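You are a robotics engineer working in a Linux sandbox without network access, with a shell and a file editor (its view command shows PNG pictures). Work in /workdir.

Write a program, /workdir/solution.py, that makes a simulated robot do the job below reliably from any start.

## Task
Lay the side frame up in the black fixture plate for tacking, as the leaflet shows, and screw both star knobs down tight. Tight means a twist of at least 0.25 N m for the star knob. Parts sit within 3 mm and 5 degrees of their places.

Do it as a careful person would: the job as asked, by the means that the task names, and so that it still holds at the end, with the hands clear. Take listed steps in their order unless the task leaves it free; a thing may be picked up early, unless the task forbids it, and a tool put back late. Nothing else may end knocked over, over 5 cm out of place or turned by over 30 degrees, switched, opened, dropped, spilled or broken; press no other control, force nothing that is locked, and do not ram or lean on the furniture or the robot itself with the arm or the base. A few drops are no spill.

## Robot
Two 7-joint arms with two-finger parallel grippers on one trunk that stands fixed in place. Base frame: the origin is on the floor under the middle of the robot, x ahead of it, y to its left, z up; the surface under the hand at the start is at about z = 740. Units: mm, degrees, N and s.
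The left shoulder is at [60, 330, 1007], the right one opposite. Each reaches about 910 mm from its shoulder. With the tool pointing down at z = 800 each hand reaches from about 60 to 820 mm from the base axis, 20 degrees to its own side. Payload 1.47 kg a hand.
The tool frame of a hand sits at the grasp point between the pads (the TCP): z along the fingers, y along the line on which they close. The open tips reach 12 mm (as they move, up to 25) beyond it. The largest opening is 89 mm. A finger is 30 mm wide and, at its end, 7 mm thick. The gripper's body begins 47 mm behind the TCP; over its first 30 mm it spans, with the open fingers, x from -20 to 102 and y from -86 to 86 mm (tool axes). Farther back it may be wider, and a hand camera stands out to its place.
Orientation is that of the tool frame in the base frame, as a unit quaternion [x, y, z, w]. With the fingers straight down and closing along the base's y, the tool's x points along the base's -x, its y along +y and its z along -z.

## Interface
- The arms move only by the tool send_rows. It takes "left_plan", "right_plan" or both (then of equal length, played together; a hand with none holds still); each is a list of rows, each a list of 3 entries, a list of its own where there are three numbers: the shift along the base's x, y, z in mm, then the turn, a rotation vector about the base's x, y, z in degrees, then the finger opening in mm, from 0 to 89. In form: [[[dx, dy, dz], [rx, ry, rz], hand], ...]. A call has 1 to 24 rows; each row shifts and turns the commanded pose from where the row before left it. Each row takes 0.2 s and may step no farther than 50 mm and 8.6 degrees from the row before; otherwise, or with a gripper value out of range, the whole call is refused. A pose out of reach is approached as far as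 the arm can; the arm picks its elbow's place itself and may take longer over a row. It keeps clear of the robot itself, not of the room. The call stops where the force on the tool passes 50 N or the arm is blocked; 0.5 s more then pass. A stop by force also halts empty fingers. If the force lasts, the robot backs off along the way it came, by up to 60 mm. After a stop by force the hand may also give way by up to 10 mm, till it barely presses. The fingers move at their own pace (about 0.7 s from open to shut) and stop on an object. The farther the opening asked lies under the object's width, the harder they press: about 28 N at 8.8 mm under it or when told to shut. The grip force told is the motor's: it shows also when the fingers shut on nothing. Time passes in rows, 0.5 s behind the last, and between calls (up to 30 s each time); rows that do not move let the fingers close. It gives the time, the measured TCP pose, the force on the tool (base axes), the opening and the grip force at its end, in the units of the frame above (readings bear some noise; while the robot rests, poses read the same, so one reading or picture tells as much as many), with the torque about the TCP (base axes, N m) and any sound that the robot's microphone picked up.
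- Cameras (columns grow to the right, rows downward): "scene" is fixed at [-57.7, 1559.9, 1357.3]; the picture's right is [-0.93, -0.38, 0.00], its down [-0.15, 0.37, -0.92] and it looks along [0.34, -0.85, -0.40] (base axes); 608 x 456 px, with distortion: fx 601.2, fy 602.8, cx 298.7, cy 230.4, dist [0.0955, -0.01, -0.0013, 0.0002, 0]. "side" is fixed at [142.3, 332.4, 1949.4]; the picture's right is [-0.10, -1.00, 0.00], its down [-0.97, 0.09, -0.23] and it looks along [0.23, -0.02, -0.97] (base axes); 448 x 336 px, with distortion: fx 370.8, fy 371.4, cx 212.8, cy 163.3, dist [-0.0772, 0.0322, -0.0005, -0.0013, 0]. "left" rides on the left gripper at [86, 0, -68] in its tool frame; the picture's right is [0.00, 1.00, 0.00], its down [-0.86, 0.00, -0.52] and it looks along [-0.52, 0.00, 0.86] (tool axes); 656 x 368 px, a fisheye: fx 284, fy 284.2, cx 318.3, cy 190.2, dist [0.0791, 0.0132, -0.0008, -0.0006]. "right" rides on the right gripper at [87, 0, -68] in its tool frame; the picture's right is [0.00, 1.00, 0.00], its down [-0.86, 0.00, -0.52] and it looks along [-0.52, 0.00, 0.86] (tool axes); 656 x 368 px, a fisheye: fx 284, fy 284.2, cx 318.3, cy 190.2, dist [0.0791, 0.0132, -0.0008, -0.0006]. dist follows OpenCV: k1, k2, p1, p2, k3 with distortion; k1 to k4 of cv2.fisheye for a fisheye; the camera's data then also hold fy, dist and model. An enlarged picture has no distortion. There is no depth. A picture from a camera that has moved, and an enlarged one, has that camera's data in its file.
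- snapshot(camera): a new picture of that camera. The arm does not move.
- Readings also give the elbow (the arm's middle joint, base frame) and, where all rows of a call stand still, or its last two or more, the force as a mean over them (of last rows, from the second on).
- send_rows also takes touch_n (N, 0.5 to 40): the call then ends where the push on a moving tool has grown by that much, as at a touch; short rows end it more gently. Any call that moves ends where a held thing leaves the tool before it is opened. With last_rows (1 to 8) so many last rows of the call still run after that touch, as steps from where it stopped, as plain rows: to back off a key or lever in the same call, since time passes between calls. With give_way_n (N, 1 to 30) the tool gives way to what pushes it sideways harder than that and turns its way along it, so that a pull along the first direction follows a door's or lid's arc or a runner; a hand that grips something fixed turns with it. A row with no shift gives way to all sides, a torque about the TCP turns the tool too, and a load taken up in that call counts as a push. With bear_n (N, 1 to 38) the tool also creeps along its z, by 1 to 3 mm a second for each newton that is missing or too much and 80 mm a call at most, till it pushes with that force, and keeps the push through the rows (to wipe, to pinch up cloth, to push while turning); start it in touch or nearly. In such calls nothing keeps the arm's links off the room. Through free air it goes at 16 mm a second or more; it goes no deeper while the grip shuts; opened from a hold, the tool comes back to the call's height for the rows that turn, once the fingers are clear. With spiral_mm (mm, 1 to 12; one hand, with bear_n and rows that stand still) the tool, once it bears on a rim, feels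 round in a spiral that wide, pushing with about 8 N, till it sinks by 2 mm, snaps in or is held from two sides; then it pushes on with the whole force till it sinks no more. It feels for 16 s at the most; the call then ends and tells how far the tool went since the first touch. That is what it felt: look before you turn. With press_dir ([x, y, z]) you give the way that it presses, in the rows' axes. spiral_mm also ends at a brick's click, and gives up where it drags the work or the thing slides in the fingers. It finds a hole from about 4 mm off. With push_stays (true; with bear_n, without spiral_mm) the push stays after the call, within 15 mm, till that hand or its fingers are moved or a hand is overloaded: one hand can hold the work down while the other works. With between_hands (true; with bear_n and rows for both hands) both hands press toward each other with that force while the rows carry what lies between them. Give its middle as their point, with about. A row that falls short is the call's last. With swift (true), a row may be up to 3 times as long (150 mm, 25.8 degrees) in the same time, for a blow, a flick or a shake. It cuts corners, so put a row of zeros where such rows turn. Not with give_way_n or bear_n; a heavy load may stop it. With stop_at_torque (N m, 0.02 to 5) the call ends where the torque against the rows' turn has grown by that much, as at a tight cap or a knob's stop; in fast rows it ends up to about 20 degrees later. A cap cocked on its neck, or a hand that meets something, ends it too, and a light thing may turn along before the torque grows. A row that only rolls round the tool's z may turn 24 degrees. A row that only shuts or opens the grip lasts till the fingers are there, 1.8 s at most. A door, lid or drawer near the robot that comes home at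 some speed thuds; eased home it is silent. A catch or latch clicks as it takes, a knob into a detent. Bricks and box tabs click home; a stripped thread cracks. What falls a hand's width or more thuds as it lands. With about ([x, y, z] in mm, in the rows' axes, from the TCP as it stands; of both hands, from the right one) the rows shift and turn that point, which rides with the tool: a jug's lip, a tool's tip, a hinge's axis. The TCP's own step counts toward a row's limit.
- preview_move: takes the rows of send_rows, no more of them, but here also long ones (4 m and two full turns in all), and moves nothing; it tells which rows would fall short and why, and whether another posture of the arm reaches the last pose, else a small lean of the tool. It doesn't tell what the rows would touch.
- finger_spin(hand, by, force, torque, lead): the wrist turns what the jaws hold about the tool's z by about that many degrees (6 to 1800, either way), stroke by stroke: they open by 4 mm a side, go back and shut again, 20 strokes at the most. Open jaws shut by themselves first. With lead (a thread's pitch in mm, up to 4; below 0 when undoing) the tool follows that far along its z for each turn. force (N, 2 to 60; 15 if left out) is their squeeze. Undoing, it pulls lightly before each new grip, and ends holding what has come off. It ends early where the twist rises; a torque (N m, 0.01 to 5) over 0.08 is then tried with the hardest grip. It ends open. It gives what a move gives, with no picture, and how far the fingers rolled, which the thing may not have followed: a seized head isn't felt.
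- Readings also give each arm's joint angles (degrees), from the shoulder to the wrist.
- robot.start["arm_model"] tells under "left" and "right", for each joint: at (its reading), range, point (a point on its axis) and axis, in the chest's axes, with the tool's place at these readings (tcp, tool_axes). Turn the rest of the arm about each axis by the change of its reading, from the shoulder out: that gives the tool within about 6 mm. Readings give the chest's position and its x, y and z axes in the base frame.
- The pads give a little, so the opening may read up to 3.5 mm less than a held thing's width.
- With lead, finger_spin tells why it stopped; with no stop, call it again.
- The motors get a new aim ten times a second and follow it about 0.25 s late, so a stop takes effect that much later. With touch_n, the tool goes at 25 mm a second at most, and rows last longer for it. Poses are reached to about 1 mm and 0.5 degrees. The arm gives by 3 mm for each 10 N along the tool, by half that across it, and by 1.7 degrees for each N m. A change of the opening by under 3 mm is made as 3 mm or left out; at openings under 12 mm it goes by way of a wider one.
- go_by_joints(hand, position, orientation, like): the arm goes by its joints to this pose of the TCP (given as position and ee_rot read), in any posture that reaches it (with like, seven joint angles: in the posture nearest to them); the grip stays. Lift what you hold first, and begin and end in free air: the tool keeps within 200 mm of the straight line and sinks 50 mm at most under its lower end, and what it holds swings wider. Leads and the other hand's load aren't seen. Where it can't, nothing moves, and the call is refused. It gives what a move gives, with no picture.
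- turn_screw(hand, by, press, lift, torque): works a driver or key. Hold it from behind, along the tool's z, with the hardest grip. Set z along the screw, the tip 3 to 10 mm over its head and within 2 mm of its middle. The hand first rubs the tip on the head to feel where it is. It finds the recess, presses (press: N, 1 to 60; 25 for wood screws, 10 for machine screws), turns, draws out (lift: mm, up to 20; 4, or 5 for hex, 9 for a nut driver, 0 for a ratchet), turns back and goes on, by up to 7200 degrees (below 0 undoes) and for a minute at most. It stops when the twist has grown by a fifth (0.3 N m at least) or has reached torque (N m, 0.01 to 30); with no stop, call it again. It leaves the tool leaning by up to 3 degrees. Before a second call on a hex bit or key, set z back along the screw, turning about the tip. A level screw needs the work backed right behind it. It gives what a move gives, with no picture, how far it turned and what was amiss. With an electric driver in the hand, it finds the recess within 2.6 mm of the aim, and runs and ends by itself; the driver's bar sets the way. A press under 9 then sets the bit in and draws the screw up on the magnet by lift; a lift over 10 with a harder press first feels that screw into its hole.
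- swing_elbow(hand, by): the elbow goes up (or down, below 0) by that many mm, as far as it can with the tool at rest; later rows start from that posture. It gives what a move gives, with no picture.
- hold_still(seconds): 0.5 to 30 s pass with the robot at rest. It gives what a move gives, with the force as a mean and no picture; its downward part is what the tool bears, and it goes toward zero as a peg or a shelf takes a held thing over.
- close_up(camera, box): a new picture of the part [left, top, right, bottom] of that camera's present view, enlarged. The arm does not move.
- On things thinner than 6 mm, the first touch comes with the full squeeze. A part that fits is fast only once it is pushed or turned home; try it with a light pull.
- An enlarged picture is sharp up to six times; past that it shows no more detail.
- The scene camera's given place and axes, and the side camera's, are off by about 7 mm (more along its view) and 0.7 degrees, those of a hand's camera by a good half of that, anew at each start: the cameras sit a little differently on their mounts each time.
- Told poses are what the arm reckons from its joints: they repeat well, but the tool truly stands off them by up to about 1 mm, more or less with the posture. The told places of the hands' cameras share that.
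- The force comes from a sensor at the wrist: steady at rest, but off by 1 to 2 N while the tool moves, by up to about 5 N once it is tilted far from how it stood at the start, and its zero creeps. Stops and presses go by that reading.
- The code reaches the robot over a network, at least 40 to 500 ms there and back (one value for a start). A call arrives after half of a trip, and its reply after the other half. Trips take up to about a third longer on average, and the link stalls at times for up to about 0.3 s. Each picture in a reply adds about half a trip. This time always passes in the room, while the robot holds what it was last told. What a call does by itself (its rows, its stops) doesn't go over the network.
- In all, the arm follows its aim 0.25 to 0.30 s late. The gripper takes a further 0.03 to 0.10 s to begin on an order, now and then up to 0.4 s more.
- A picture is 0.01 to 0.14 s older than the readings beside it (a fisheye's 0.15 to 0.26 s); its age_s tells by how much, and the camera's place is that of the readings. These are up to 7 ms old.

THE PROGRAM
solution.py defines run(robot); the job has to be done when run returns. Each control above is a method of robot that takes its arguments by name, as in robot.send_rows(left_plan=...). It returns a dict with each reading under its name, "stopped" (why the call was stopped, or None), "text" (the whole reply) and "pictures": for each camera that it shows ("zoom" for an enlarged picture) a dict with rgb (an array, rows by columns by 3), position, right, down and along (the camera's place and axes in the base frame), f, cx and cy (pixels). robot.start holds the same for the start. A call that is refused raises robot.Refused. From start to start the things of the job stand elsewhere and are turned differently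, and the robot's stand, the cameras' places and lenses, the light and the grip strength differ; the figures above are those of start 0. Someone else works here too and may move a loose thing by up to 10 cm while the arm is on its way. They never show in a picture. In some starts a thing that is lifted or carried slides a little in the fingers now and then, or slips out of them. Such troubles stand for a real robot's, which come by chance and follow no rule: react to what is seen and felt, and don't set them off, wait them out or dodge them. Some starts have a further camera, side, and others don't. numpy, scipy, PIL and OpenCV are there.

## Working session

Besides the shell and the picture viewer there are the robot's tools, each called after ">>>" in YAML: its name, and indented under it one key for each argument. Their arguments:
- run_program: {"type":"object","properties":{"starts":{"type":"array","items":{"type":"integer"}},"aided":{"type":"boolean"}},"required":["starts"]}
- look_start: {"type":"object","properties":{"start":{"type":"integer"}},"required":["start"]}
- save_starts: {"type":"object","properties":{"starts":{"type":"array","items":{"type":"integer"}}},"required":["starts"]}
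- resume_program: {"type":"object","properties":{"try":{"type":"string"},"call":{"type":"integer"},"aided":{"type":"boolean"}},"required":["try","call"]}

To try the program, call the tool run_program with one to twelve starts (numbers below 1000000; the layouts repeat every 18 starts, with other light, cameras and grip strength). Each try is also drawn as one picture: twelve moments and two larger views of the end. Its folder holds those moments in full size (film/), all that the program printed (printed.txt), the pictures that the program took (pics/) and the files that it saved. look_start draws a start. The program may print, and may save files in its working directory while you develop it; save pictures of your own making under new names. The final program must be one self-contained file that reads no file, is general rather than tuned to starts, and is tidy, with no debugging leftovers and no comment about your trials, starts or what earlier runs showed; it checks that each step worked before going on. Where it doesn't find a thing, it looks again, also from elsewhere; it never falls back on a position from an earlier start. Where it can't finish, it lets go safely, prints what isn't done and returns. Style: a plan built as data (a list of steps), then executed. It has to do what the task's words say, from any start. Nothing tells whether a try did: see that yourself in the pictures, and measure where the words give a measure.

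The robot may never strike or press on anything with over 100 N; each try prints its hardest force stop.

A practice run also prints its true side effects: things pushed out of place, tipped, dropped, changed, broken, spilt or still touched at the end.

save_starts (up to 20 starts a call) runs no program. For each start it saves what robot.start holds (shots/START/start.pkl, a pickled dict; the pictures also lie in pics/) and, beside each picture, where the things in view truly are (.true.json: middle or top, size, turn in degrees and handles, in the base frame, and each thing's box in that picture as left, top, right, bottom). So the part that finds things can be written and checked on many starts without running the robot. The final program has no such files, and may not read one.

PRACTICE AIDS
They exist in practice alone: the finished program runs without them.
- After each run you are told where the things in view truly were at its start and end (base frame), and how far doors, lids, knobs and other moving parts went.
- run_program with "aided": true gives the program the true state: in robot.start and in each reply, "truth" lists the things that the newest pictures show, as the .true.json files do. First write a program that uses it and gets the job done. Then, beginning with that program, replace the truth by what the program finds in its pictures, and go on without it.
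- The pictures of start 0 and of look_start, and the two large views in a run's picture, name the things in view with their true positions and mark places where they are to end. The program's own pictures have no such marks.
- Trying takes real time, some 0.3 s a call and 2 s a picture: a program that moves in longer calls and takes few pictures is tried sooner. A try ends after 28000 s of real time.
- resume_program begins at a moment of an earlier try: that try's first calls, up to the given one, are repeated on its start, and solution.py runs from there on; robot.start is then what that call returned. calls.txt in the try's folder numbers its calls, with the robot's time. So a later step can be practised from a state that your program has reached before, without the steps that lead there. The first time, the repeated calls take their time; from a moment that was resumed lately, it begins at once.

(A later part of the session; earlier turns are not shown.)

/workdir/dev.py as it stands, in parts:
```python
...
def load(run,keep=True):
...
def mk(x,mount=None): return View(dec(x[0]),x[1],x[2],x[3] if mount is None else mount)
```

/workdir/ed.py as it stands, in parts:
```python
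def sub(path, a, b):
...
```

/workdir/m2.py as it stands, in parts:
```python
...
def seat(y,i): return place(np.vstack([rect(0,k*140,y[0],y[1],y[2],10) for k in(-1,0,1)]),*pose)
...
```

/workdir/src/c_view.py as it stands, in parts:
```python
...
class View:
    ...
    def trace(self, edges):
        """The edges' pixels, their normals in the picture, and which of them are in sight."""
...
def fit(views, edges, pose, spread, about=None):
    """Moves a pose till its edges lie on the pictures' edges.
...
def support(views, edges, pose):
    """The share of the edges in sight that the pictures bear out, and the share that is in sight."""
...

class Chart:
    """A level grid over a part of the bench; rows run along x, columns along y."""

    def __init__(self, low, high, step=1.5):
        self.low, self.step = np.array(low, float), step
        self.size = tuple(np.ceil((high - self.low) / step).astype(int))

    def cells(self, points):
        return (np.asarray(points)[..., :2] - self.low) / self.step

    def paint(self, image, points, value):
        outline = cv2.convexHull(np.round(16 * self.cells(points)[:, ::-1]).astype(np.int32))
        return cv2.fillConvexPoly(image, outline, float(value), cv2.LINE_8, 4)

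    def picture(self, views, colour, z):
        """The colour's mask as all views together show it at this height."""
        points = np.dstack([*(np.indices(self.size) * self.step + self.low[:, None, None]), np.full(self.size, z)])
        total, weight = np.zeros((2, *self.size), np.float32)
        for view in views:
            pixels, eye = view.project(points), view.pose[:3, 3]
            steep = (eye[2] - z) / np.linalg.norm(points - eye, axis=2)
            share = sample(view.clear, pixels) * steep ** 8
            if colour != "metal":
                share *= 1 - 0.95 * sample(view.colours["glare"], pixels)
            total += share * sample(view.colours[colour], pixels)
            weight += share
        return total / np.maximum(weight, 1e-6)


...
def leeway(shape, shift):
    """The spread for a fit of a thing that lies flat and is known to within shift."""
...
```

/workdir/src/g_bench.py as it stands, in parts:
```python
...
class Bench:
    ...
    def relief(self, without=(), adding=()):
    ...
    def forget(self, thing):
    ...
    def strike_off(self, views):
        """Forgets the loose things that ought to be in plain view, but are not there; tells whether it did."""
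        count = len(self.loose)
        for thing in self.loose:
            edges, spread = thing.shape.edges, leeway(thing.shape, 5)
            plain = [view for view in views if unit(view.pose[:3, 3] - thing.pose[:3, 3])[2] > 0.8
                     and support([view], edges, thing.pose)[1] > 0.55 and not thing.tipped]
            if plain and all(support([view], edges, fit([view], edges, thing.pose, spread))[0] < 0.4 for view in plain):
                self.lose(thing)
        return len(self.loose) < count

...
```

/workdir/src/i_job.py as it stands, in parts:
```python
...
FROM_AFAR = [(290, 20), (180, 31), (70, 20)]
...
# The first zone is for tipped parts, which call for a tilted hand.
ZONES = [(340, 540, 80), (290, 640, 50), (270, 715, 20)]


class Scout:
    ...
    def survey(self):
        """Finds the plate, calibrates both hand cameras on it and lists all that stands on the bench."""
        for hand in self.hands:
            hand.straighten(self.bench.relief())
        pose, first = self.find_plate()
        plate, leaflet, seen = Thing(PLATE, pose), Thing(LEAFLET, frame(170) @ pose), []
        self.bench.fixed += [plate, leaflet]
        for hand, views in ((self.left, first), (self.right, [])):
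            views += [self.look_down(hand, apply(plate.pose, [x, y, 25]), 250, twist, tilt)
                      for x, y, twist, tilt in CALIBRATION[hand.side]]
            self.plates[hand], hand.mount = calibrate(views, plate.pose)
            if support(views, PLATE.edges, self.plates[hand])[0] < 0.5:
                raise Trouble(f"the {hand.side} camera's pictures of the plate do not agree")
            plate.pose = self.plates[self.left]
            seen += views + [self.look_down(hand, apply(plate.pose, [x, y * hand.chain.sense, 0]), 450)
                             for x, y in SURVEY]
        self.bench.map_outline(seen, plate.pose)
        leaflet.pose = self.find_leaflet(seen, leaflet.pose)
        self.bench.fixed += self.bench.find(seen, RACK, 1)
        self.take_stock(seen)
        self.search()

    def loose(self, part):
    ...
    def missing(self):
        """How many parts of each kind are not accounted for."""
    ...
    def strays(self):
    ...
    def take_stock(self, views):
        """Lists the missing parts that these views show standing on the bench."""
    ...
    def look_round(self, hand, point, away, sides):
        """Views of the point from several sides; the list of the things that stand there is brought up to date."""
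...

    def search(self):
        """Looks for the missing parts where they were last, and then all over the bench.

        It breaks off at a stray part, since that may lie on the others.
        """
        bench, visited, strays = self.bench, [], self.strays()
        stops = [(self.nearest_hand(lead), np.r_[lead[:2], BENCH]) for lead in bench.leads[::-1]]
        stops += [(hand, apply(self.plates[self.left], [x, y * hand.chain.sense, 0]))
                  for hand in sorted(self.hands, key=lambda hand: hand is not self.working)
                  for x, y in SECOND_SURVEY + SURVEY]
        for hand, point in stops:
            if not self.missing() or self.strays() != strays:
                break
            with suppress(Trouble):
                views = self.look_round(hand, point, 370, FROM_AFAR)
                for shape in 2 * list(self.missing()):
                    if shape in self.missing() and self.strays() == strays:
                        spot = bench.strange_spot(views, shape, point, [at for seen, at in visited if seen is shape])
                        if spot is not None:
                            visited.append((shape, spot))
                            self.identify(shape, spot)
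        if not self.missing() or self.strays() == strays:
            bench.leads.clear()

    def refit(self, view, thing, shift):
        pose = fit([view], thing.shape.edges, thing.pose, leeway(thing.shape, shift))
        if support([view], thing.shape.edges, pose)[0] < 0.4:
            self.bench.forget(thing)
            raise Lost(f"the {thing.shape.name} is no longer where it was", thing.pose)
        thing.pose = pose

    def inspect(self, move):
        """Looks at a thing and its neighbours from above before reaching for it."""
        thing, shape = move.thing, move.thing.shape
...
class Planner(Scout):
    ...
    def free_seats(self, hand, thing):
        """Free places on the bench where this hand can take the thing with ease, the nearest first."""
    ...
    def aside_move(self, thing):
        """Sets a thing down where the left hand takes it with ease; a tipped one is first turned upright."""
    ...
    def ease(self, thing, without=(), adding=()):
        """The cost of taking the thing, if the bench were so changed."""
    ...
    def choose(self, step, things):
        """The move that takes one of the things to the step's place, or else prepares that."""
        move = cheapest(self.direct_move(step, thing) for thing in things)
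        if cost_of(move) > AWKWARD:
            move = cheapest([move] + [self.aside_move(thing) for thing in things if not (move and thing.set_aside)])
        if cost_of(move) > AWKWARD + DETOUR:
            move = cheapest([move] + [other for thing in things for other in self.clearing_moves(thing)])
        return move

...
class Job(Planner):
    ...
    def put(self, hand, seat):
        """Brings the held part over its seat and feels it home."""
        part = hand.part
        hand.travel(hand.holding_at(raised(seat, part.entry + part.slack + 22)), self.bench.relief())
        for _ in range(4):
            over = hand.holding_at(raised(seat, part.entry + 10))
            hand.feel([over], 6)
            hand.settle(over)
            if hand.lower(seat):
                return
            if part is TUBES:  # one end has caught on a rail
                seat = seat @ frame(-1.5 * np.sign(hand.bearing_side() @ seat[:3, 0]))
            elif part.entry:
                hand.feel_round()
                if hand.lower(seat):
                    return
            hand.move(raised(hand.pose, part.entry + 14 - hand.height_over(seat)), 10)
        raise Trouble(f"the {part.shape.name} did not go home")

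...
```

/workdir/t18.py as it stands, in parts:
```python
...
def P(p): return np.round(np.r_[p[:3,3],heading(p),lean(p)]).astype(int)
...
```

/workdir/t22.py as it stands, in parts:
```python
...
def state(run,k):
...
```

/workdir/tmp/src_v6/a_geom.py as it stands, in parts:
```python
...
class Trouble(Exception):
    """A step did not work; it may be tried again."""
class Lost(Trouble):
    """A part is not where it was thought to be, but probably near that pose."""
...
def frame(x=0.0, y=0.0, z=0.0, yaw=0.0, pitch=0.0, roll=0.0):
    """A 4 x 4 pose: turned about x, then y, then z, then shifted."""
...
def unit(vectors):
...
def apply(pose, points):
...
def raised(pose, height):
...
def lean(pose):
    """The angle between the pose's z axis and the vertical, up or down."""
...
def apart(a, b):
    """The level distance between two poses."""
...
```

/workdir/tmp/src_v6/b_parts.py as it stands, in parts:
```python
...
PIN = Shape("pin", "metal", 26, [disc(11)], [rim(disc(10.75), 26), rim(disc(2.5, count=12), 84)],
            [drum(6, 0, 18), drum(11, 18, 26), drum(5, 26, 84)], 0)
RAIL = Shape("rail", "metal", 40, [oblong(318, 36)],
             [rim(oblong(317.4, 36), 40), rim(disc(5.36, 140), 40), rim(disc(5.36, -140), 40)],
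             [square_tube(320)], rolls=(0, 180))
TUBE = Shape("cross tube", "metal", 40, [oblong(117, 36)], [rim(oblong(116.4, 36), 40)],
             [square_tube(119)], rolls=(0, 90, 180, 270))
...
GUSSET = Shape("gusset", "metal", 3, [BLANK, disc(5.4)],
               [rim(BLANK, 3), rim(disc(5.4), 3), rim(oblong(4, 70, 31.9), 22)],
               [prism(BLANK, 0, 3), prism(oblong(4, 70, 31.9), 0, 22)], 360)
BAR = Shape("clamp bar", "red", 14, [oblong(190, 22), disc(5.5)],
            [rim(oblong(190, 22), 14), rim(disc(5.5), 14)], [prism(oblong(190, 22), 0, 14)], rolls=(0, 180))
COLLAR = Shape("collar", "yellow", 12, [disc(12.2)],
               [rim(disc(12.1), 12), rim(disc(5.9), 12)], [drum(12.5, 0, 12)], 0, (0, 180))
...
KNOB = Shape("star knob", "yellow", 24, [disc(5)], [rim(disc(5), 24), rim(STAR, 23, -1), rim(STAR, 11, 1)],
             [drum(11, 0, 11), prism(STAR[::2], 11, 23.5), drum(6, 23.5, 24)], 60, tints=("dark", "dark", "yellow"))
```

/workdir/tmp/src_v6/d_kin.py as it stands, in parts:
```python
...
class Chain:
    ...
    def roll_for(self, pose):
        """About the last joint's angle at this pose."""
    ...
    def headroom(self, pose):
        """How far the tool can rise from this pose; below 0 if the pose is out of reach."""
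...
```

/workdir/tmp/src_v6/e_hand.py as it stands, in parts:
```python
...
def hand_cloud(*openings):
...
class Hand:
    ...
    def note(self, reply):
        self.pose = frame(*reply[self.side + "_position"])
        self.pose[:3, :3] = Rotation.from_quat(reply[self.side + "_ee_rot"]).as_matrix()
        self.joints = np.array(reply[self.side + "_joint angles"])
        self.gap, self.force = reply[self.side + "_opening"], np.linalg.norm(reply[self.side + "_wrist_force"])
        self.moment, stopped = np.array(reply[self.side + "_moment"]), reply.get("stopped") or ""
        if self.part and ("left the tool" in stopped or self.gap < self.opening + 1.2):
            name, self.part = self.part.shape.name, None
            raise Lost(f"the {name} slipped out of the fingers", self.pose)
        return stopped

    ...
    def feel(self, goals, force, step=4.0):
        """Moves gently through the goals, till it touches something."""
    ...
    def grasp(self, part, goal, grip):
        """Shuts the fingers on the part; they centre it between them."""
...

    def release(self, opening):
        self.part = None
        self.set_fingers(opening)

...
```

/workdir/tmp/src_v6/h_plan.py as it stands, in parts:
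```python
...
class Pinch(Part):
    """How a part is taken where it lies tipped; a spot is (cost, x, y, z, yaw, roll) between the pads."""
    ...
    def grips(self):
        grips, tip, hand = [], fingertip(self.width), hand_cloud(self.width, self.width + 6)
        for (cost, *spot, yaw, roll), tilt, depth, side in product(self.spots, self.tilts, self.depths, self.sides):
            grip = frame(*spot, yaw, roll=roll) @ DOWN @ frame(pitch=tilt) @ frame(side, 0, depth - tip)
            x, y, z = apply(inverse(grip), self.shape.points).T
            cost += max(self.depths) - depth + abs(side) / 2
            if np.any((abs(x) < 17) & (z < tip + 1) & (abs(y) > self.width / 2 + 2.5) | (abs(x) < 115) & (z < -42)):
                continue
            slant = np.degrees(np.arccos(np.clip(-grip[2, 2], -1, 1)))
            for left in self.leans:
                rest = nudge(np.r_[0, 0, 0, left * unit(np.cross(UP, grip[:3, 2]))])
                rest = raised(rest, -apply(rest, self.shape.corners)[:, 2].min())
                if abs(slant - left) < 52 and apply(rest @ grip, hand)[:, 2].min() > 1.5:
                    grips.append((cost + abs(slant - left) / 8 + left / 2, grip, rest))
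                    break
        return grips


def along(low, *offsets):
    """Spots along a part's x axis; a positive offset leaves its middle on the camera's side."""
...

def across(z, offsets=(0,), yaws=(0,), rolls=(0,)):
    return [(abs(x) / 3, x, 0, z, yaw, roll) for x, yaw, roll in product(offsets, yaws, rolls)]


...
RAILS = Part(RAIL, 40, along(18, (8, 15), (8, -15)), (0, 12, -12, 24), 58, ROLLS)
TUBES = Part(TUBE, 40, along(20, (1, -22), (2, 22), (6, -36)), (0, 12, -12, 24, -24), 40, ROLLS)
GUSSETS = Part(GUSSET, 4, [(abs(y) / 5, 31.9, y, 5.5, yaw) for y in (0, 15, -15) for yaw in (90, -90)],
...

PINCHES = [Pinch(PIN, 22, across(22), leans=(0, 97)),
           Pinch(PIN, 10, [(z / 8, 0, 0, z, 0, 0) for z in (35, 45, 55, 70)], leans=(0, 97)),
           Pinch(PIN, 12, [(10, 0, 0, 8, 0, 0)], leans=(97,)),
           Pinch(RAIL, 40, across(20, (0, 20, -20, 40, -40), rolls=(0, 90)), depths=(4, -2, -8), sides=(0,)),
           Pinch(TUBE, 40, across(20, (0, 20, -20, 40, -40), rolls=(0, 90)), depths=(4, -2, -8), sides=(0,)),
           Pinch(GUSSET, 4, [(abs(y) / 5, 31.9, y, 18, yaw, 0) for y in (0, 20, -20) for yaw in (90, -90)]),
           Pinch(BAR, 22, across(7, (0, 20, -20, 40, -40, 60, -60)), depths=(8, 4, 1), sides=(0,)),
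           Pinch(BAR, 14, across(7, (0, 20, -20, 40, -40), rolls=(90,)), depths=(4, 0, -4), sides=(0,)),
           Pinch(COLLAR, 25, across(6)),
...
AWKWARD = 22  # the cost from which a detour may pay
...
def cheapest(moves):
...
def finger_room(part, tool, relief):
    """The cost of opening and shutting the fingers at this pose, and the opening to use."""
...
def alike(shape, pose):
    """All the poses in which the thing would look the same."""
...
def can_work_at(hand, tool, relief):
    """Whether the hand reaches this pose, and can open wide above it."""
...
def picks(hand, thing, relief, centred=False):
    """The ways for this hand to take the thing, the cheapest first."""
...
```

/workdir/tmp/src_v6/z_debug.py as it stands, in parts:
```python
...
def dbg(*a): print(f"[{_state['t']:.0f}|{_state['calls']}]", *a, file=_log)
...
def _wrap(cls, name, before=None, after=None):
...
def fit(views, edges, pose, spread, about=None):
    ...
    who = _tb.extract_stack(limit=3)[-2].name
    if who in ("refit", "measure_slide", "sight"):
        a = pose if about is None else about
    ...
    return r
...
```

```bash
cd /workdir && cat src/b_parts.py | sed -n 1,161p
```

```text
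# ---------------------------------------------------------------- parts

def oblong(length, width, x=0.0, y=0.0):
    return np.array([[-1, -1], [1, -1], [1, 1], [-1, 1]]) * [length / 2, width / 2] + [x, y]


def disc(radius, x=0.0, y=0.0, count=24):
    """A polygon whose sides touch the circle."""
    angle = np.arange(count) * 2 * np.pi / count
    return radius / np.cos(np.pi / count) * np.c_[np.cos(angle), np.sin(angle)] + [x, y]


def prism(outline, bottom, top):
    return np.array([[x, y, z] for z in (bottom, top) for x, y in outline])


def drum(radius, bottom, top, x=0.0, y=0.0):
    return prism(disc(0.985 * radius, x, y, 12), bottom, top)


def square_tube(length):
    """A 40 mm tube along x, with rounded corners."""
    section = np.array([[20, 17.6], [17.6, 20]])
    section = np.vstack([section @ frame(yaw=yaw)[:2, :2].T for yaw in range(0, 360, 90)])
    return apply(frame(z=20, pitch=90), prism(section, -length / 2, length / 2))


def edge(a, b, front, back, spacing):
    """Points from a to b, each with its stretch of the edge and two directions.

    A point shows where the camera lies towards just one of these directions.
    """
    count = int(np.clip(np.linalg.norm(b - a) / spacing, 1, 24))
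    return [[a + (b - a) * (k + 0.5) / count, (b - a) / count, front, back] for k in range(count)]


def rim(outline, z, side=0, pose=np.eye(4)):
    """The edges of a level outline.

    They show from above (side 0), or only where the wall under them faces the
    camera (1) or is turned away from it (-1).
    """
    corners, rows = np.c_[outline, np.full(len(outline), z)], []
    for a, b in zip(corners, np.roll(corners, -1, axis=0)):
        rows += edge(a, b, side * np.cross(b - a, UP) if side else UP, np.zeros(3), 3)
    return moved(pose, np.array(rows))


def contours(solid):
    """The edges of a prism; they show where they are a part of its silhouette."""
    low, high = np.split(solid, 2)
    axis, rows = unit(high[0] - low[0]), []
    walls = unit(np.cross(np.roll(low, -1, axis=0) - low, axis))
    for k, wall in enumerate(walls):
        rows += edge(low[k - 1], low[k], walls[k - 1], -axis, 7) + edge(high[k - 1], high[k], walls[k - 1], axis, 7)
        rows += edge(low[k], high[k], walls[k - 1], wall, 7)
    return np.array(rows)


def moved(pose, edges):
    edges = edges @ pose[:3, :3].T
    edges[:, 0] += pose[:3, 3]
    return edges


def in_sight(edges, eyes):
    """Which of the edges show from this eye, or from each of several."""
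    front, back = (eyes @ edges[:, k].T > np.sum(edges[:, k] * edges[:, 0], axis=1) for k in (2, 3))
    return front ^ back


@dataclass(eq=False)
class Shape:
    """How a thing looks and what room it takes; its origin lies on what it stands on."""
    name: str
    colour: str
    level: float             # height of the faces that show this colour from above
    faces: list              # their outlines; one that lies inside another is a hole
    edges: list
    solids: list
    period: float = 180.0    # the turn after which it looks the same; 0 if it is round
    rolls: tuple = (0,)      # the same for turns about its x axis
    tints: tuple = ()        # the colours of the solids, where these are other ones

    def __post_init__(self):
        self.edges = np.vstack(self.edges)
        parts = [self.edges] + [contours(solid) for solid in self.solids]
        self.lines = np.vstack(parts)
        self.owners = np.repeat(np.arange(len(parts)) - 1, [len(part) for part in parts])
        self.points = self.lines[self.owners >= 0, 0]
        self.corners = np.vstack(self.solids)
        self.middle = (self.corners.min(axis=0) + self.corners.max(axis=0)) / 2
        self.radius = np.linalg.norm(self.corners[:, :2], axis=1).max()
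        self.tints = self.tints or (self.colour,) * len(self.solids)
        self.walls = [np.unique(ConvexHull(solid).equations.round(4), axis=0) for solid in self.solids]

    def drawing(self, eyes):
        """The edges and the silhouette as seen from the eyes: for each line its eye, its number and its ray."""
        eye, number = np.nonzero(in_sight(self.lines, eyes))
        points, owners = self.lines[number, 0], self.owners[number]
        rays, outer = unit(eyes[eye] - points), np.full(len(eye), True)
        for solid, walls in enumerate(self.walls):
            others = outer & (owners >= 0) & (owners != solid)
            slopes = rays[others] @ walls[:, :3].T + 1e-9
            reach = -(points[others] @ walls[:, :3].T + walls[:, 3]) / slopes
            entry, leaving = np.where(slopes < 0, reach, -np.inf), np.where(slopes > 0, reach, np.inf)
            outer[others] = entry.max(axis=1) > leaving.min(axis=1)
        return eye[outer], number[outer], rays[outer]


@dataclass(eq=False)
class Thing:
    shape: Shape
    pose: np.ndarray
    tipped: bool = False     # it does not stand flat on the bench or the plate
    set_aside: bool = False

    @property
    def solids(self):
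        return [apply(self.pose, solid) for solid in self.shape.solids]


SEATS = (140, 0, -140)
STUDS = (62, -62)
CORNERS = ((1, 1), (1, -1), (-1, 1), (-1, -1))
PLATE = Shape(
    "fixture plate", "yellow", 33, [oblong(80, 44, 0, y) for y in SEATS],
    [rim(oblong(230, 380), 25, -1)] + [rim(oblong(80, 41, 0, y), 33) for y in SEATS]
    + [rim(disc(6.25, x, y, 12), 25) for x in (80, -80) for y in range(-140, 141, 70)],
    [prism(oblong(230, 380), 0, 25)] + [prism(oblong(80, 41, 0, y), 25, 33) for y in SEATS]
    + [prism(oblong(36, 54, 0, y), 25, 45) for y in SEATS]
    + [drum(7, 25, 32, 102 * x, 177 * y) for x, y in CORNERS]
    + [drum(radius, 25, top, 0, y) for y in STUDS for radius, top in ((10, 34), (5, 109))],
    tints=("dark",) + ("yellow",) * 6 + ("metal",) * 8)
RACK = Shape("pin rack", "blue", 20, [oblong(190, 30)], [rim(oblong(190, 30), 20)],
             [prism(oblong(190, 30), 0, 23)])
SHEET = frame(pitch=-61)
LEAFLET = Shape("leaflet", "metal", 8, [oblong(10, 420, 5)], [rim(oblong(297, 420, 148.5), 0, pose=SHEET)],
                [prism(oblong(214 - z / 2.1, 430, 108 + z / 4.2), 0, z + 10) for z in range(0, 270, 10)],
                tints=("any",) * 27)
COLUMN = Shape("arm's column", "metal", 0, [], [rim(disc(52), 0)], [drum(52, 0, 360)])

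PIN = Shape("pin", "metal", 26, [disc(11)], [rim(disc(10.75), 26), rim(disc(2.5, count=12), 84)],
            [drum(6, 0, 18), drum(11, 18, 26), drum(5, 26, 84)], 0)
RAIL = Shape("rail", "metal", 40, [oblong(318, 36)],
             [rim(oblong(317.4, 36), 40), rim(disc(5.36, 140), 40), rim(disc(5.36, -140), 40)],
             [square_tube(320)], rolls=(0, 180))
TUBE = Shape("cross tube", "metal", 40, [oblong(117, 36)], [rim(oblong(116.4, 36), 40)],
             [square_tube(119)], rolls=(0, 90, 180, 270))
BLANK = np.array([[-20, -20], [60, -20], [60, -12], [-12, 60], [-20, 60]]) @ frame(yaw=-45)[:2, :2].T
GUSSET = Shape("gusset", "metal", 3, [BLANK, disc(5.4)],
               [rim(BLANK, 3), rim(disc(5.4), 3), rim(oblong(4, 70, 31.9), 22)],
               [prism(BLANK, 0, 3), prism(oblong(4, 70, 31.9), 0, 22)], 360)
BAR = Shape("clamp bar", "red", 14, [oblong(190, 22), disc(5.5)],
            [rim(oblong(190, 22), 14), rim(disc(5.5), 14)], [prism(oblong(190, 22), 0, 14)], rolls=(0, 180))
COLLAR = Shape("collar", "yellow", 12, [disc(12.2)],
               [rim(disc(12.1), 12), rim(disc(5.9), 12)], [drum(12.5, 0, 12)], 0, (0, 180))
STAR = disc(1, count=48) * (19.2 + 1.8 * np.cos(np.arange(48) * np.pi / 4))[:, None]
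KNOB = Shape("star knob", "yellow", 24, [disc(5)], [rim(disc(5), 24), rim(STAR, 23, -1), rim(STAR, 11, 1)],
             [drum(11, 0, 11), prism(STAR[::2], 11, 23.5), drum(6, 23.5, 24)], 60, tints=("dark", "dark", "yellow"))
```

```bash
cd /workdir && cat > t36.py <<'EOF'
exec(open('/workdir/dev.py').read())
from collections import defaultdict
def fits(run):
    out=[]
    with open(f'runs/{run}/fits.pkl','rb') as f:
        while True:
            try: out.append(pickle.load(f))
            except EOFError: return out
S=defaultdict(list)
for run in sys.argv[1:]:
    V=load(run)
    for who,name,n,pose,r,spread,about in fits(run):
        if name not in('RAIL','TUBE','BAR','GUSSET') or who=='sight': continue
        sh=globals()[name]; v=mk(V[n]); ends=sh.edges[abs(sh.edges[:,1,0])<0.9]
        a=support([v],sh.edges,r); e=support([v],ends,r)
        fake=[]
        for d in (-60,-25,25,60):
            p=fit([v],sh.edges,r@frame(d),leeway(sh,4)); fake.append((support([v],sh.edges,p)[0],*support([v],ends,p)))
        S[name,who,spread[0]].append((*a,*e,max(f[0] for f in fake),max(f[1] for f in fake)))
        if e[0]<0.5: print(run,n,name,who,spread[0],np.array(a),np.array(e),int(e[1]*len(ends)))
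for k,x in sorted(S.items()):
    x=np.array(x); print(k,len(x),'all',np.percentile(x[:,0],[0,10,50]),'ends',np.percentile(x[:,2],[0,10,50]),'shown',np.percentile(x[:,3],[0,50]),'fake all',np.percentile(x[:,4],[50,100]),'fake ends',np.percentile(x[:,5],[50,90,100]))
EOF
timeout 570 python3 t36.py 020_start36 022_start55 020_start38 025_start39 023_start40 024_start41 022_start42 022_start43 025_start44 025_start45 023_start46 023_start47 025_start48 021_start49 021_start50 022_start51 020_start52 020_start49 2>&1 | grep -v measure_slide.0 | tail -40
```

```text
022_start55 48 RAIL refit 5 [0.32 1.  ] [0. 1.] 48
022_start55 76 GUSSET refit 5 [0.64 1.  ] [0.45 1.  ] 82
022_start55 84 GUSSET refit 5 [0.65 1.  ] [0.43 1.  ] 82
020_start38 63 GUSSET refit 4 [0.67 1.  ] [0.48 1.  ] 82
022_start42 57 TUBE refit 4 [0.74 1.  ] [0.46 1.  ] 24
022_start42 75 GUSSET refit 4 [0.56 1.  ] [0.46 1.  ] 82
025_start44 45 RAIL refit 5 [0.31 1.  ] [0. 1.] 48
025_start44 64 TUBE refit 4 [0.82 1.  ] [0.46 1.  ] 24
025_start44 124 BAR refit 5 [0.36 1.  ] [0.23 1.  ] 26
025_start44 182 BAR refit 5 [0.34 1.  ] [0.27 1.  ] 26
025_start45 47 GUSSET refit 5 [0.63 1.  ] [0.48 1.  ] 82
023_start46 102 GUSSET refit 5 [0.59 1.  ] [0.41 1.  ] 82
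023_start47 57 TUBE refit 4 [0.75 1.  ] [0.46 1.  ] 24
023_start47 75 GUSSET refit 4 [0.57 1.  ] [0.4 1. ] 82
025_start48 51 RAIL refit 4 [0.74 0.63] [0.46 0.5 ] 24
025_start48 62 TUBE refit 4 [0.67 1.  ] [0.46 1.  ] 24
025_start48 75 GUSSET refit 5 [0.66 1.  ] [0.49 1.  ] 82
020_start49 32 RAIL refit 4 [0.22 0.63] [0.  0.5] 24
020_start49 61 BAR refit 4 [0.73 1.  ] [0.46 1.  ] 26
('BAR', 'measure_slide', 0) 1 all [0.77 0.77 0.77] ends [0.62 0.62 0.62] shown [1. 1.] fake all [0.48 0.48] fake ends [0. 0. 0.]
('BAR', 'refit', 4) 28 all [0.66 0.73 0.86] ends [0.46 0.59 0.85] shown [0.73 1.  ] fake all [0.49 0.53] fake ends [0.   0.24 0.27]
('BAR', 'refit', 5) 29 all [0.34 0.8  0.91] ends [0.23 0.78 0.88] shown [1. 1.] fake all [0.47 0.57] fake ends [0.12 0.27 0.27]
('GUSSET', 'measure_slide', 0) 5 all [0.51 0.54 0.61] ends [0.24 0.27 0.38] shown [0.35 0.35] fake all [0.23 0.25] fake ends [0.15 0.19 0.21]
('GUSSET', 'refit', 4) 62 all [0.53 0.59 0.76] ends [0.4  0.56 0.74] shown [1. 1.] fake all [0.1  0.44] fake ends [0.09 0.17 0.28]
('GUSSET', 'refit', 5) 53 all [0.5 0.6 0.7] ends [0.41 0.5  0.6 ] shown [1. 1.] fake all [0.09 0.24] fake ends [0.09 0.16 0.4 ]
('RAIL', 'measure_slide', 0) 9 all [0.04 0.07 0.15] ends [0. 0. 0.] shown [0. 0.] fake all [0.24 0.78] fake ends [0.12 0.23 0.29]
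('RAIL', 'refit', 4) 33 all [0.22 0.74 0.87] ends [0.   0.68 0.88] shown [0.25 0.5 ] fake all [0.54 0.88] fake ends [0.21 0.42 0.75]
('RAIL', 'refit', 5) 33 all [0.31 0.62 0.84] ends [0.   0.75 0.83] shown [1. 1.] fake all [0.4  0.93] fake ends [0.15 0.23 0.94]
('TUBE', 'measure_slide', 0) 14 all [0.08 0.12 0.5 ] ends [0.   0.   0.52] shown [1. 1.] fake all [0.35 0.51] fake ends [0.1  0.33 0.36]
('TUBE', 'refit', 4) 53 all [0.6  0.75 0.9 ] ends [0.46 0.75 0.96] shown [1. 1.] fake all [0.51 0.64] fake ends [0.12 0.46 0.5 ]
('TUBE', 'refit', 5) 50 all [0.56 0.75 0.92] ends [0.71 0.88 0.96] shown [1. 1.] fake all [0.49 0.62] fake ends [0.1 0.5 0.5]
```

```bash
cd /workdir && cat > t37.py <<'EOF'
import re,sys,glob,numpy as np
from collections import defaultdict
np.set_printoptions(precision=2,suppress=True,linewidth=170)
num=lambda s:np.array(s.replace(',',' ').split(),float)
S=defaultdict(list)
for f in sorted(glob.glob('runs/02*/trace.txt')+glob.glob('runs/01[89]*/trace.txt')):
    L=open(f).read().split('\n')
    for i,l in enumerate(L):
        m=re.search(r'MOVE (rail|clamp bar|cross tube) (\w+) direct',l)
        if not m: continue
        rows=[]
        for k in L[i+1:i+40]:
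            q=re.search(r'\. [lr] \[([^]]*)\] J \[[^]]*\] F \[([^]]*)\] M \[([^]]*)\] gap ([\d.]+)',k)
            if q: rows.append((num(q[1]),num(q[2]),num(q[3]),float(q[4])))
            if 'TROUBLE' in k: break
        w=22 if 'bar' in m[1] else 40
        j=[n for n,r in enumerate(rows) if abs(r[3]-w)<3]
        if len(j)<2 or j[0]<1: continue
        a,b,c=rows[j[0]-1],rows[j[0]],rows[j[0]+1]
        h=np.radians(c[0][3]); y=np.array([np.sin(h),-np.cos(h),0])
        S[m[1]].append(((c[2]-a[2])@y,(c[1]-a[1])[2],c[0][4],c[0][2]-a[0][2]))
        if abs(S[m[1]][-1][0])>0.085: print(f,l[:110],np.array(S[m[1]][-1]))
for k,x in S.items():
    x=np.array(x); print(k,len(x),np.percentile(x[:,0],[0,5,25,50,75,95,100]),np.percentile(x[:,1],[0,50,100]))
EOF
python3 t37.py | cut -c1-220
```

```text
runs/023_start41/trace.txt [1560|768] MOVE cross tube left direct 0.2 pick [ 534.   477.4  784.  -148.7    0. ] 51 put [554.1 289.5 817.  [ 0.09 -1.5   0.1  97.1 ]
runs/023_start41/trace.txt [1948|980] MOVE clamp bar left direct 5.6 pick [ 323.8 -245.   767.6   86.7    0. ] 33 put [554.  211.5 840.6  [ 0.1 -1.5  0.1 15.7]
runs/023_start41/trace.txt [2099|1060] MOVE clamp bar left direct 5.2 pick [ 475.3  400.3  767.6 -150.4    0. ] 33 put [554.  211.5 840.6 [-0.14 -1.7   0.3  15.8 ]
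runs/023_start45/trace.txt [526|275] MOVE rail left direct 0.6 pick [424.6 150.1 815.   90.1   0. ] 51 put [424.7 150.6 815.   90.    0.  [-0.26  0.    0.2   0.2 ]
runs/023_start45/trace.txt [859|471] MOVE clamp bar left direct 5.6 pick [ 442.6 -139.7  767.6   98.1    0. ] 33 put [504.7 212.5 840.6 1 [-0.1 -1.4  0.3 46.8]
runs/025_start39/trace.txt [430|205] MOVE rail left direct 0.6 pick [504.2 609.8 782.  179.9   0. ] 51 put [474.8 249.8 815.   90.    0.  [ 0.1 -4.   0.3 18. ]
runs/025_start44/trace.txt [397|178] MOVE rail left direct 0.6 pick [504.2 559.4 782.  179.9   0. ] 51 put [634.2 199.3 815.   89.9   0.  [ 0.2 -3.9  0.5 14.9]
rail 44 [-0.26 -0.07 -0.03  0.    0.02  0.06  0.2 ] [-4.2  -3.75  0.1 ]
cross tube 65 [-0.08 -0.07 -0.01  0.    0.02  0.05  0.09] [-1.9 -1.5  1.7]
clamp bar 38 [-0.14 -0.07 -0.05 -0.01  0.01  0.06  0.1 ] [-1.9  -1.55 -1.1 ]
```

```bash
cd /workdir && cat t18.py; grep -h "MOVE cross tube.*direct" runs/02[0-5]*/trace.txt | wc -l
```

```text
# offline planner: plays the plan on a surveyed bench with ideal moves, checks routes
exec(open('/workdir/dev.py').read())
SH={s.name:s for s in list(globals().values()) if isinstance(s,Shape)}
class Fake:
    class Refused(Exception): pass
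def job_from(path):
    d=pickle.load(open(path,'rb')); r=Fake(); r.start=d['start']; j=Job(r)
    j.bench.fixed=[Thing(SH[n],p) for n,p in d['fixed']]; j.bench.loose=[Thing(SH[n],p) for n,p in d['loose']]
    j.bench.outline=np.array(d['outline']).reshape(-1,2); j.plates=dict(zip(j.hands,d['plates'])); return j
def P(p): return np.round(np.r_[p[:3,3],heading(p),lean(p)]).astype(int)
def send(h,poses,**o):
    for a,b in zip([h.pose]+poses,poses):
        assert np.linalg.norm(a[:3,3]-b[:3,3])<50 and np.linalg.norm(turn_of(b@inverse(a)))<8.6
    h.force=0; h.pose=poses[-1]; q=h.chain.solve(h.pose); h.gap=h.opening if not h.part else h.gap
    h.joints=q if q is not None else np.r_[h.joints[:6],h.chain.roll_for(h.pose)]; h.joints[2]=0
    return ''
Hand.send=send
Hand.look=lambda h:(h.set_fingers(89) if not h.part else None)
def shut(h,part): h.gap=part.width; h.opening=0
Hand.shut_on=shut; Hand.screw_down=lambda h,f:None
Hand.lower=lambda h,seat:(setattr(h,'pose',h.holding_at(seat)),True)[1]
Scout.refit=lambda *a:None; Bench.strike_off=lambda *a:False
def sight(j,hand,shape,seat):
    hand.look_at(apply(seat,[0,0,shape.level]),190+0.55*shape.radius,j.bench.relief(),heading(hand.pose),20); return seat
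Scout.sight=sight
_pick=Job.pick
def pick(j,m):
    if m.cost>15 or not m.step or m.hand is j.right: print('  ',m.thing.shape.name,m.hand.side,'direct' if m.step else 'ASIDE',round(m.cost,1),P(m.thing.pose@m.reach),m.opening,P(m.seat@m.grip))
    _pick(j,m)
Job.pick=pick
def play(j,steps=PLAN):
    t=time.time()
    j.left.pose=pointing_down(300,640,1070,130); j.left.send([j.left.pose])
    j.right.pose=pointing_down(450,-200,1050,180); j.right.send([j.right.pose])
    try:
        for s in steps: j.carry_out(s)
        j.stand_clear()
    except Trouble as e: print('FAILED',e)
    print('  time',round(time.time()-t))
if __name__=='__main__':
    for run_ in sys.argv[1:]:
        print(run_); play(job_from(f'runs/{run_}/bench.pkl'))
67
```

```bash
cd /workdir && cat > tmp/e1.py <<'EOF'
from ed import sub
# ends of long parts
sub('b_parts.py', '''        self.edges = np.vstack(self.edges)
''', '''        self.edges = np.vstack(self.edges)
        self.ends = self.edges[abs(unit(self.edges[:, 1])[:, 0]) < 0.5] if self.period == 180 else self.edges
''')
sub('c_view.py', '''class Chart:''', '''def confirm(view, thing, shift):
    """The thing's pose, if the view shows it within shift of where it should be, ends and all; else None."""
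    shape = thing.shape
    pose = fit([view], shape.edges, thing.pose, leeway(shape, shift))
    borne, shown = support([view], shape.ends, pose)
    return pose if support([view], shape.edges, pose)[0] > 0.4 and (borne > 0.3 or shown < 0.2) else None


class Chart:''')
sub('g_bench.py', '''            edges, spread = thing.shape.edges, leeway(thing.shape, 5)
            plain = [view for view in views if unit(view.pose[:3, 3] - thing.pose[:3, 3])[2] > 0.8
                     and support([view], edges, thing.pose)[1] > 0.55 and not thing.tipped]
            if plain and all(support([view], edges, fit([view], edges, thing.pose, spread))[0] < 0.4 for view in plain):
''', '''            plain = [view for view in views if unit(view.pose[:3, 3] - thing.pose[:3, 3])[2] > 0.8
                     and support([view], thing.shape.edges, thing.pose)[1] > 0.55 and not thing.tipped]
            if plain and all(confirm(view, thing, 5) is None for view in plain):
''')
sub('i_job.py', '''        pose = fit([view], thing.shape.edges, thing.pose, leeway(thing.shape, shift))
        if support([view], thing.shape.edges, pose)[0] < 0.4:
''', '''        pose = confirm(view, thing, shift)
        if pose is None:
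''')
sub('z_debug.py', 'if who in ("refit", "measure_slide", "sight"):', '''if who == "confirm": who = _tb.extract_stack(limit=4)[-3].name
    if who in ("refit", "measure_slide", "sight"):''')
# weighing
sub('e_hand.py', '''    def release(self, opening):''', '''    def weigh(self, tare):
        """Lifts the held part a little, and puts it back if it hangs far to one side."""
        start, part = self.pose, self.part
        self.move(raised(start, 10), 10)
        if abs((self.moment - tare) @ start[:3, 1]) > 0.15:
            self.feel([start], 6)
            self.release(part.width + 11)
            raise Lost(f"the {part.shape.name} was not gripped at its middle", start)

    def release(self, opening):''')
sub('i_job.py', '''        self.bench.forget(thing)
        hand.grasp(move.part, goal, move.grip)
''', '''        self.bench.forget(thing)
        tare = hand.moment
        hand.grasp(move.part, goal, move.grip)
        if move.part is RAILS and move.step:
            hand.weigh(tare)
''')
# grips
sub('h_plan.py', 'along(20, (1, -22), (2, 22), (6, -36))', 'along(20, (5, -22), (6, 22), (16, -36)) + [(1, 0, 0, 24, 0)]')
sub('h_plan.py', '''Pinch(BAR, 14, across(7, (0, 20, -20, 40, -40), rolls=(90,)), depths=(4, 0, -4), sides=(0,)),''',
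 '''Pinch(BAR, 14, across(7, (0, 20, -20), rolls=(90,)), leans=(0, 20, 45, 90), depths=(4, 0, -4), sides=(0,)),''')
# wary after a failed put; no second detour for an easy thing
sub('i_job.py', '''        raise Trouble(f"the {part.shape.name} did not go home")''', '''        hand.wary += min(part.shape.radius, 60)  # it may have swung in the fingers
        raise Trouble(f"the {part.shape.name} did not go home")''')
sub('i_job.py', '''            move = cheapest([move] + [self.aside_move(thing) for thing in things if not (move and thing.set_aside)])
''', '''            movable = [thing for thing in things if not thing.set_aside or not move and self.ease(thing) > AWKWARD]
            move = cheapest([move] + [self.aside_move(thing) for thing in movable])
''')
# effort limit
sub('e_hand.py', '''        self.moment, stopped = np.array(reply[self.side + "_moment"]), reply.get("stopped") or ""
''', '''        self.moment, self.time = np.array(reply[self.side + "_moment"]), reply["t"]
        stopped = reply.get("stopped") or ""
''')
sub('i_job.py', '''ZONES = [(340, 540, 80), (290, 640, 50), (270, 715, 20)]
''', '''ZONES = [(340, 540, 80), (290, 640, 50), (270, 715, 20)]
PATIENCE = 5000  # seconds, after which no further search is begun
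''')
sub('i_job.py', '''            if not self.missing() or self.strays() != strays:
                break
            with suppress(Trouble):
                views = self.look_round(hand, point, 370, FROM_AFAR)
                for shape in 2 * list(self.missing()):
''', '''            if not self.missing() or self.strays() != strays or self.working.time > PATIENCE:
                break
            with suppress(Trouble):
                views = self.look_round(hand, point, 370, FROM_AFAR)
                for shape in 2 * list(self.missing()) if fallen else ():
''')
sub('i_job.py', '''    def search(self):
        """Looks for the missing parts where they were last, and then all over the bench.

        It breaks off at a stray part, since that may lie on the others.
''', '''    def search(self, fallen=True):
        """Looks for the missing parts where they were last, and then all over the bench.

        It breaks off at a part that has fallen, since that may lie on the others.
''')
sub('i_job.py', '''        self.take_stock(seen)
        self.search()''', '''        self.take_stock(seen)
        self.search(fallen=False)''')
EOF
python3 tmp/e1.py; grep -n "def unit" -A3 src/a_geom.py; sed -i 's/^def pick(j,m):/STAT=[]\ndef pick(j,m):\n    STAT.append((m.thing.shape.name,int(round(apply(m.grip,[0,0,fingertip(m.part.width)-15])[0])),int(round(apply(m.grip,[0,0,fingertip(m.part.width)-15])[2]-15)),int(round(lean(m.grip)))))/; s/^Hand.shut_on=shut;/Hand.weigh=lambda h,t:None; Hand.shut_on=shut;/' t18.py; cat >> t18.py <<'EOF'
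    from collections import Counter
    for k,n in sorted(Counter(s for s in STAT if s[0] in('rail','cross tube','clamp bar')).items()): print(k,n)
EOF
(timeout 570 python3 t18.py 020_start36 022_start55 020_start38 025_start39 023_start40 024_start41 022_start42 022_start43 025_start44 > tmp/r1.txt 2>&1 &); timeout 570 python3 t18.py 025_start45 023_start46 023_start47 025_start48 021_start49 021_start50 022_start51 020_start52 019_start17 > tmp/r2.txt 2>&1; sleep 20; cat tmp/r1.txt tmp/r2.txt | grep -v "time\|pin right direct [0-9]\.\|pin right direct 1[0-4]" | cut -c1-110
```

```text
55:def unit(vectors):
56-    return vectors / np.maximum(np.linalg.norm(vectors, axis=-1, keepdims=True), 1e-9)
57-
58-
Still running in the background as job /tmp/bash_jobs.1000/f3a8e8e42476 (pid 14636).
```

```bash
cd /workdir && cat /tmp/bash_jobs.1000/f3a8e8e42476/stdout | tail -n +5; grep time tmp/r1.txt tmp/r2.txt | tr '\n' ' ' | sed 's/tmp.r..txt://g'
```

```text
(no output)
```

```bash
cd /workdir && ls -la tmp/r1.txt tmp/r2.txt; ps aux | grep t18 | head -3; timeout 300 python3 -u t18.py 020_start36 2>&1 | tail -30 | cut -c1-150
```

```text
-rw-r--r-- 1 agent agent 0 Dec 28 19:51 tmp/r1.txt
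-rw-r--r-- 1 agent agent 0 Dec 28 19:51 tmp/r2.txt
agent    14699  0.0  0.0   4320  2600 ?        S    20:01   0:00 grep t18
020_start36
   gusset left direct 15.2 [295 255 774  72  20] 15 [411 169 847 135  20]
  time 121
('clamp bar', 0, 2, 0) 2
('cross tube', 0, 20, 0) 2
('cross tube', 0, 24, 0) 1
('rail', 0, 18, 0) 2
```

```bash
cd /workdir && sed -i 's/^DROP2 = .*/DROP2 = 0/; s/^KNOB_OFF = .*/KNOB_OFF = 0/' src/z_debug.py && grep -n "^DROP\|^KNOB_OFF\|^TUBE_OFF" src/z_debug.py && cat >> src/z_debug.py <<'EOF'
_wrap(Hand, "weigh", None, lambda x, r, h, tare: dbg("WEIGH", round((h.moment - tare) @ h.pose[:3, 1], 2)))
EOF
./build.sh && for k in 4 6 20; do timeout 200 python3 - $k <<'EOF'
import sys
__n=__name__; __name__='x'
exec(open('/workdir/t22.py').read())
j,t=state('025_start44',int(sys.argv[1])); j.bench.loose.append(t)
m=j.aside_move(t); print(P(t.pose), m and (round(m.cost),m.part and m.part.width,P(t.pose@m.reach),P(m.seat@m.grip),round(lean(m.seat))))
EOF
done
```

```text
102:DROP = 0
103:DROP2 = 0
115:TUBE_OFF = 0
116:KNOB_OFF = 0
2019 /workdir/solution.py
[529 491 752  46  88] (47, 14, array([ 535,  487,  773, -153,   10]), array([ 497,  534,  779, -160,   45]), 45)
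[ 512  501  751 -152   85] (157, None, array([510, 508, 788, 105,   0]), array([517, 479, 788, 105,   0]), 85)
[ 488  658  752 -151   89] (158, None, array([485, 664, 788,  75,   0]), array([499, 717, 788,  75,   0]), 89)
```

```bash
cd /workdir && timeout 300 python3 - <<'EOF'
import sys
__n=__name__; __name__='x'
exec(open('/workdir/t22.py').read())
part=PINCHES[7]
for c,g,r in part.grips:
    if abs(g[0,3])<8 and abs(g[0,2])<0.2 and g[1,2]>0: print(round(c,1),g[:3,3],g[:3,2],round(lean(r)),round(apply(r@g,hand_cloud(14,20))[:,2].min(),1))
j,t=state('025_start44',6); j.bench.loose.append(t); rel=j.bench.relief(without=[t]); h=j.left
print(t.pose)
ms=list(islice(picks(h,t,rel),8))
for m in ms: print(round(m.cost,1),P(t.pose@m.reach),m.opening,round(lean(m.seat)),P(m.seat@m.grip))
print(len(j.free_seats(h,t)))
EOF
```

```text
28.1 [ -3.64 -20.67   7.  ] [ 0.17  0.98 -0.  ] 45 9.3
32.1 [ -4.34 -24.61   7.  ] [ 0.17  0.98 -0.  ] 45 12.1
36.1 [ -5.03 -28.55   7.  ] [ 0.17  0.98 -0.  ] 45 14.9
45.0 [ -0.   -20.99   7.  ] [ 0.  1. -0.] 90 6.8
49.0 [ -0.   -24.99   7.  ] [ 0.  1. -0.] 90 10.8
36.1 [ -0.   -28.99   7.  ] [ 0.  1. -0.] 45 3.4
28.1 [  3.64 -20.67   7.  ] [-0.17  0.98 -0.  ] 45 9.3
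32.1 [  4.34 -24.61   7.  ] [-0.17  0.98 -0.  ] 45 12.1
36.1 [  5.03 -28.55   7.  ] [-0.17  0.98 -0.  ] 45 14.9
[[ -0.91   0.04  -0.42 512.49]
 [ -0.42  -0.07   0.91 501.19]
 [  0.     1.     0.08 750.76]
 [  0.     0.     0.     1.  ]]
93
```

```bash
cd /workdir && timeout 300 python3 - <<'EOF'
import sys
__n=__name__; __name__='x'
exec(open('/workdir/t22.py').read())
part=PINCHES[7]
j,t=state('025_start44',6); j.bench.loose.append(t); rel=j.bench.relief(without=[t]); h=j.left
print(len(part.grips), sorted({tuple(np.round(g[:3,2],1)) for c,g,r in part.grips}))
for (c,g,r),turn in product(part.grips,alike(BAR,np.eye(4))):
    tool=t.pose@turn@g
    if tool[2,2]<-0.95 and abs(g[0,3])<8: print(round(c),P(tool),round(h.chain.headroom(tool)),finger_room(part,tool,rel),can_work_at(h,tool,rel),round(h.chain.roll_for(tool)))
print([(x.shape.name,xyy(x.pose)) for x in j.bench.loose+j.bench.fixed if apart(x.pose,t.pose)<200])
EOF
```

```text
137 [(np.float64(-0.9), np.float64(-0.5), np.float64(0.0)), (np.float64(-0.9), np.float64(0.5), np.float64(-0.0)), (np.float64(-0.8), np.float64(-0.6), np.float64(0.0)), (np.float64(-0.8), np.float64(0.6), np.float64(-0.0)), (np.float64(-0.6), np.float64(-0.8), np.float64(0.0)), (np.float64(-0.6), np.float64(0.8), np.float64(-0.0)), (np.float64(-0.5), np.float64(-0.9), np.float64(0.0)), (np.float64(-0.5), np.float64(0.9), np.float64(-0.0)), (np.float64(-0.3), np.float64(-0.9), np.float64(0.0)), (np.float64(-0.3), np.float64(0.9), np.float64(-0.0)), (np.float64(-0.2), np.float64(-1.0), np.float64(0.0)), (np.float64(-0.2), np.float64(1.0), np.float64(-0.0)), (np.float64(0.0), np.float64(1.0), np.float64(-0.0)), (np.float64(0.2), np.float64(-1.0), np.float64(0.0)), (np.float64(0.2), np.float64(1.0), np.float64(-0.0)), (np.float64(0.3), np.float64(-0.9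), np.float64(0.0)), (np.float64(0.3), np.float64(0.9), np.float64(-0.0)), (np.float64(0.5), np.float64(-0.9), np.float64(0.0)), (np.float64(0.5), np.float64(0.9), np.float64(-0.0)), (np.float64(0.6), np.float64(-0.8), np.float64(0.0)), (np.float64(0.6), np.float64(0.8), np.float64(-0.0)), (np.float64(0.8), np.float64(-0.6), np.float64(0.0)), (np.float64(0.8), np.float64(0.6), np.float64(-0.0)), (np.float64(0.9), np.float64(-0.5), np.float64(0.0)), (np.float64(0.9), np.float64(0.5), np.float64(-0.0))]
28 [514 508 772  25  11] 480 (0, 25) False -175
32 [514 508 776  25  11] 475 (0, 25) False -175
36 [515 508 780  25  11] 471 (0, 25) False -175
28 [507 505 772  25  11] 565 (0, 25) False -174
32 [507 504 776  25  11] 561 (0, 25) False -174
36 [506 503 780  25  11] 558 (0, 25) False -174
45 [510 506 772  25   5] 522 (0, 25) False -174
49 [511 506 776  25   5] 518 (0, 25) False -174
36 [511 505 780  25   5] 514 (0, 25) False -174
28 [514 508 772  25  11] 480 (0, 25) False -175
32 [514 508 776  25  11] 475 (0, 25) False -175
36 [515 508 780  25  11] 471 (0, 25) False -175
28 [507 505 772  25  11] 565 (0, 25) False -174
32 [507 504 776  25  11] 561 (0, 25) False -174
36 [506 503 780  25  11] 558 (0, 25) False -174
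[('clamp bar', array([ 512.49,  501.19,  750.76, -151.66])), ('pin', array([474.47, 339.58, 747.  ,  -0.11])), ('cross tube', array([554.47, 339.43, 773.  ,  -0.11])), ('gusset', array([474.47, 339.58, 813.  , -45.11]))]
```

```bash
cd /workdir && cat > tmp/e1.py <<'EOF'
from ed import sub
import re
s=open('src/h_plan.py').read()
a=s.index('PINCHES = ['); b=s.index('@dataclass(eq=False)\nclass Step')
s=s[:a]+'''SIDEWAYS = (90, -90)
PINCHES = [Pinch(PIN, 22, across(22), leans=(0, 97)),
           Pinch(PIN, 10, [(z / 8, 0, 0, z, 0, 0) for z in (35, 45, 55, 70)], leans=(0, 97)),
           Pinch(PIN, 12, [(10, 0, 0, 8, 0, 0)], leans=(97,)),
           Pinch(RAIL, 40, across(20, 40), depths=(4, -2, -8), sides=(0,)),
           Pinch(RAIL, 40, across(20, 20, SIDEWAYS), (0,), leans=(39,), depths=(4, -2, -8), sides=(0,)),
           Pinch(RAIL, 40, across(20, 40, SIDEWAYS), leans=(90,), depths=(4, -2), sides=(0,)),
           Pinch(TUBE, 40, across(20, 40, (0, 90)), depths=(4, -2, -8), sides=(0,)),
           Pinch(GUSSET, 4, [(abs(y) / 5, 31.9, y, 18, yaw, 0) for y in (0, 20, -20) for yaw in SIDEWAYS]),
           Pinch(BAR, 22, across(7, 60), depths=(8, 4, 1), sides=(0,)),
           Pinch(BAR, 14, across(7, 20, SIDEWAYS), (0,), leans=(45,), depths=(0, -4), sides=(0,)),
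           Pinch(BAR, 14, across(7, 40, SIDEWAYS), leans=(90,), depths=(4, -4), sides=(0,)),
           Pinch(COLLAR, 25, across(6)),
           Pinch(COLLAR, 12, across(6, rolls=SIDEWAYS), sides=(0,)),
           Pinch(KNOB, 40, across(17, yaws=(0, 30)), leans=(0, 15, 48, 90))]


'''+s[b:]
open('src/h_plan.py','w').write(s)
sub('h_plan.py','''def across(z, offsets=(0,), yaws=(0,), rolls=(0,)):
    return [(abs(x) / 3, x, 0, z, yaw, roll) for x, yaw, roll in product(offsets, yaws, rolls)]''','''def across(z, reach=0, rolls=(0,), yaws=(0,)):
    """Pinches across a part's x axis, up to reach from its middle."""
    return [(abs(x) / 3, x, 0, z, yaw, roll) for x, yaw, roll in product(range(-reach, reach + 1, 20), yaws, rolls)]''')
sub('h_plan.py','''            cost += max(self.depths) - depth + abs(side) / 2
''','''            cost += max(self.depths) - depth + abs(side) / 2
''')
EOF
python3 tmp/e1.py; ./build.sh; for k in 4 6 20; do timeout 200 python3 - $k <<'EOF'
import sys
__n=__name__; __name__='x'
exec(open('/workdir/t22.py').read())
j,t=state('025_start44',int(sys.argv[1])); j.bench.loose.append(t)
m=j.aside_move(t); print(P(t.pose), m and (round(m.cost),m.part and m.part.width,P(t.pose@m.reach),P(m.seat@m.grip),round(lean(m.seat))))
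if sys.argv[1]=='4': print([(p.shape.name,len(p.grips),round(min(c for c,_,_ in p.grips))) for p in PINCHES])
EOF
done
```

```text
2024 /workdir/solution.py
[529 491 752  46  88] (49, 14, array([ 532,  485,  781, -153,    2]), array([ 517,  613,  773, -150,   45]), 45)
[ 512  501  751 -152   85] (50, 14, array([ 511,  505,  780, -155,    5]), array([ 483,  562,  773, -150,   45]), 45)
[ 488  658  752 -151   89] (48, 14, array([ 485,  664,  781, -149,    1]), array([ 533,  587,  773, -150,   45]), 45)Traceback (most recent call last):
  File "<stdin>", line 6, in <module>
ValueError: min() iterable argument is empty
```

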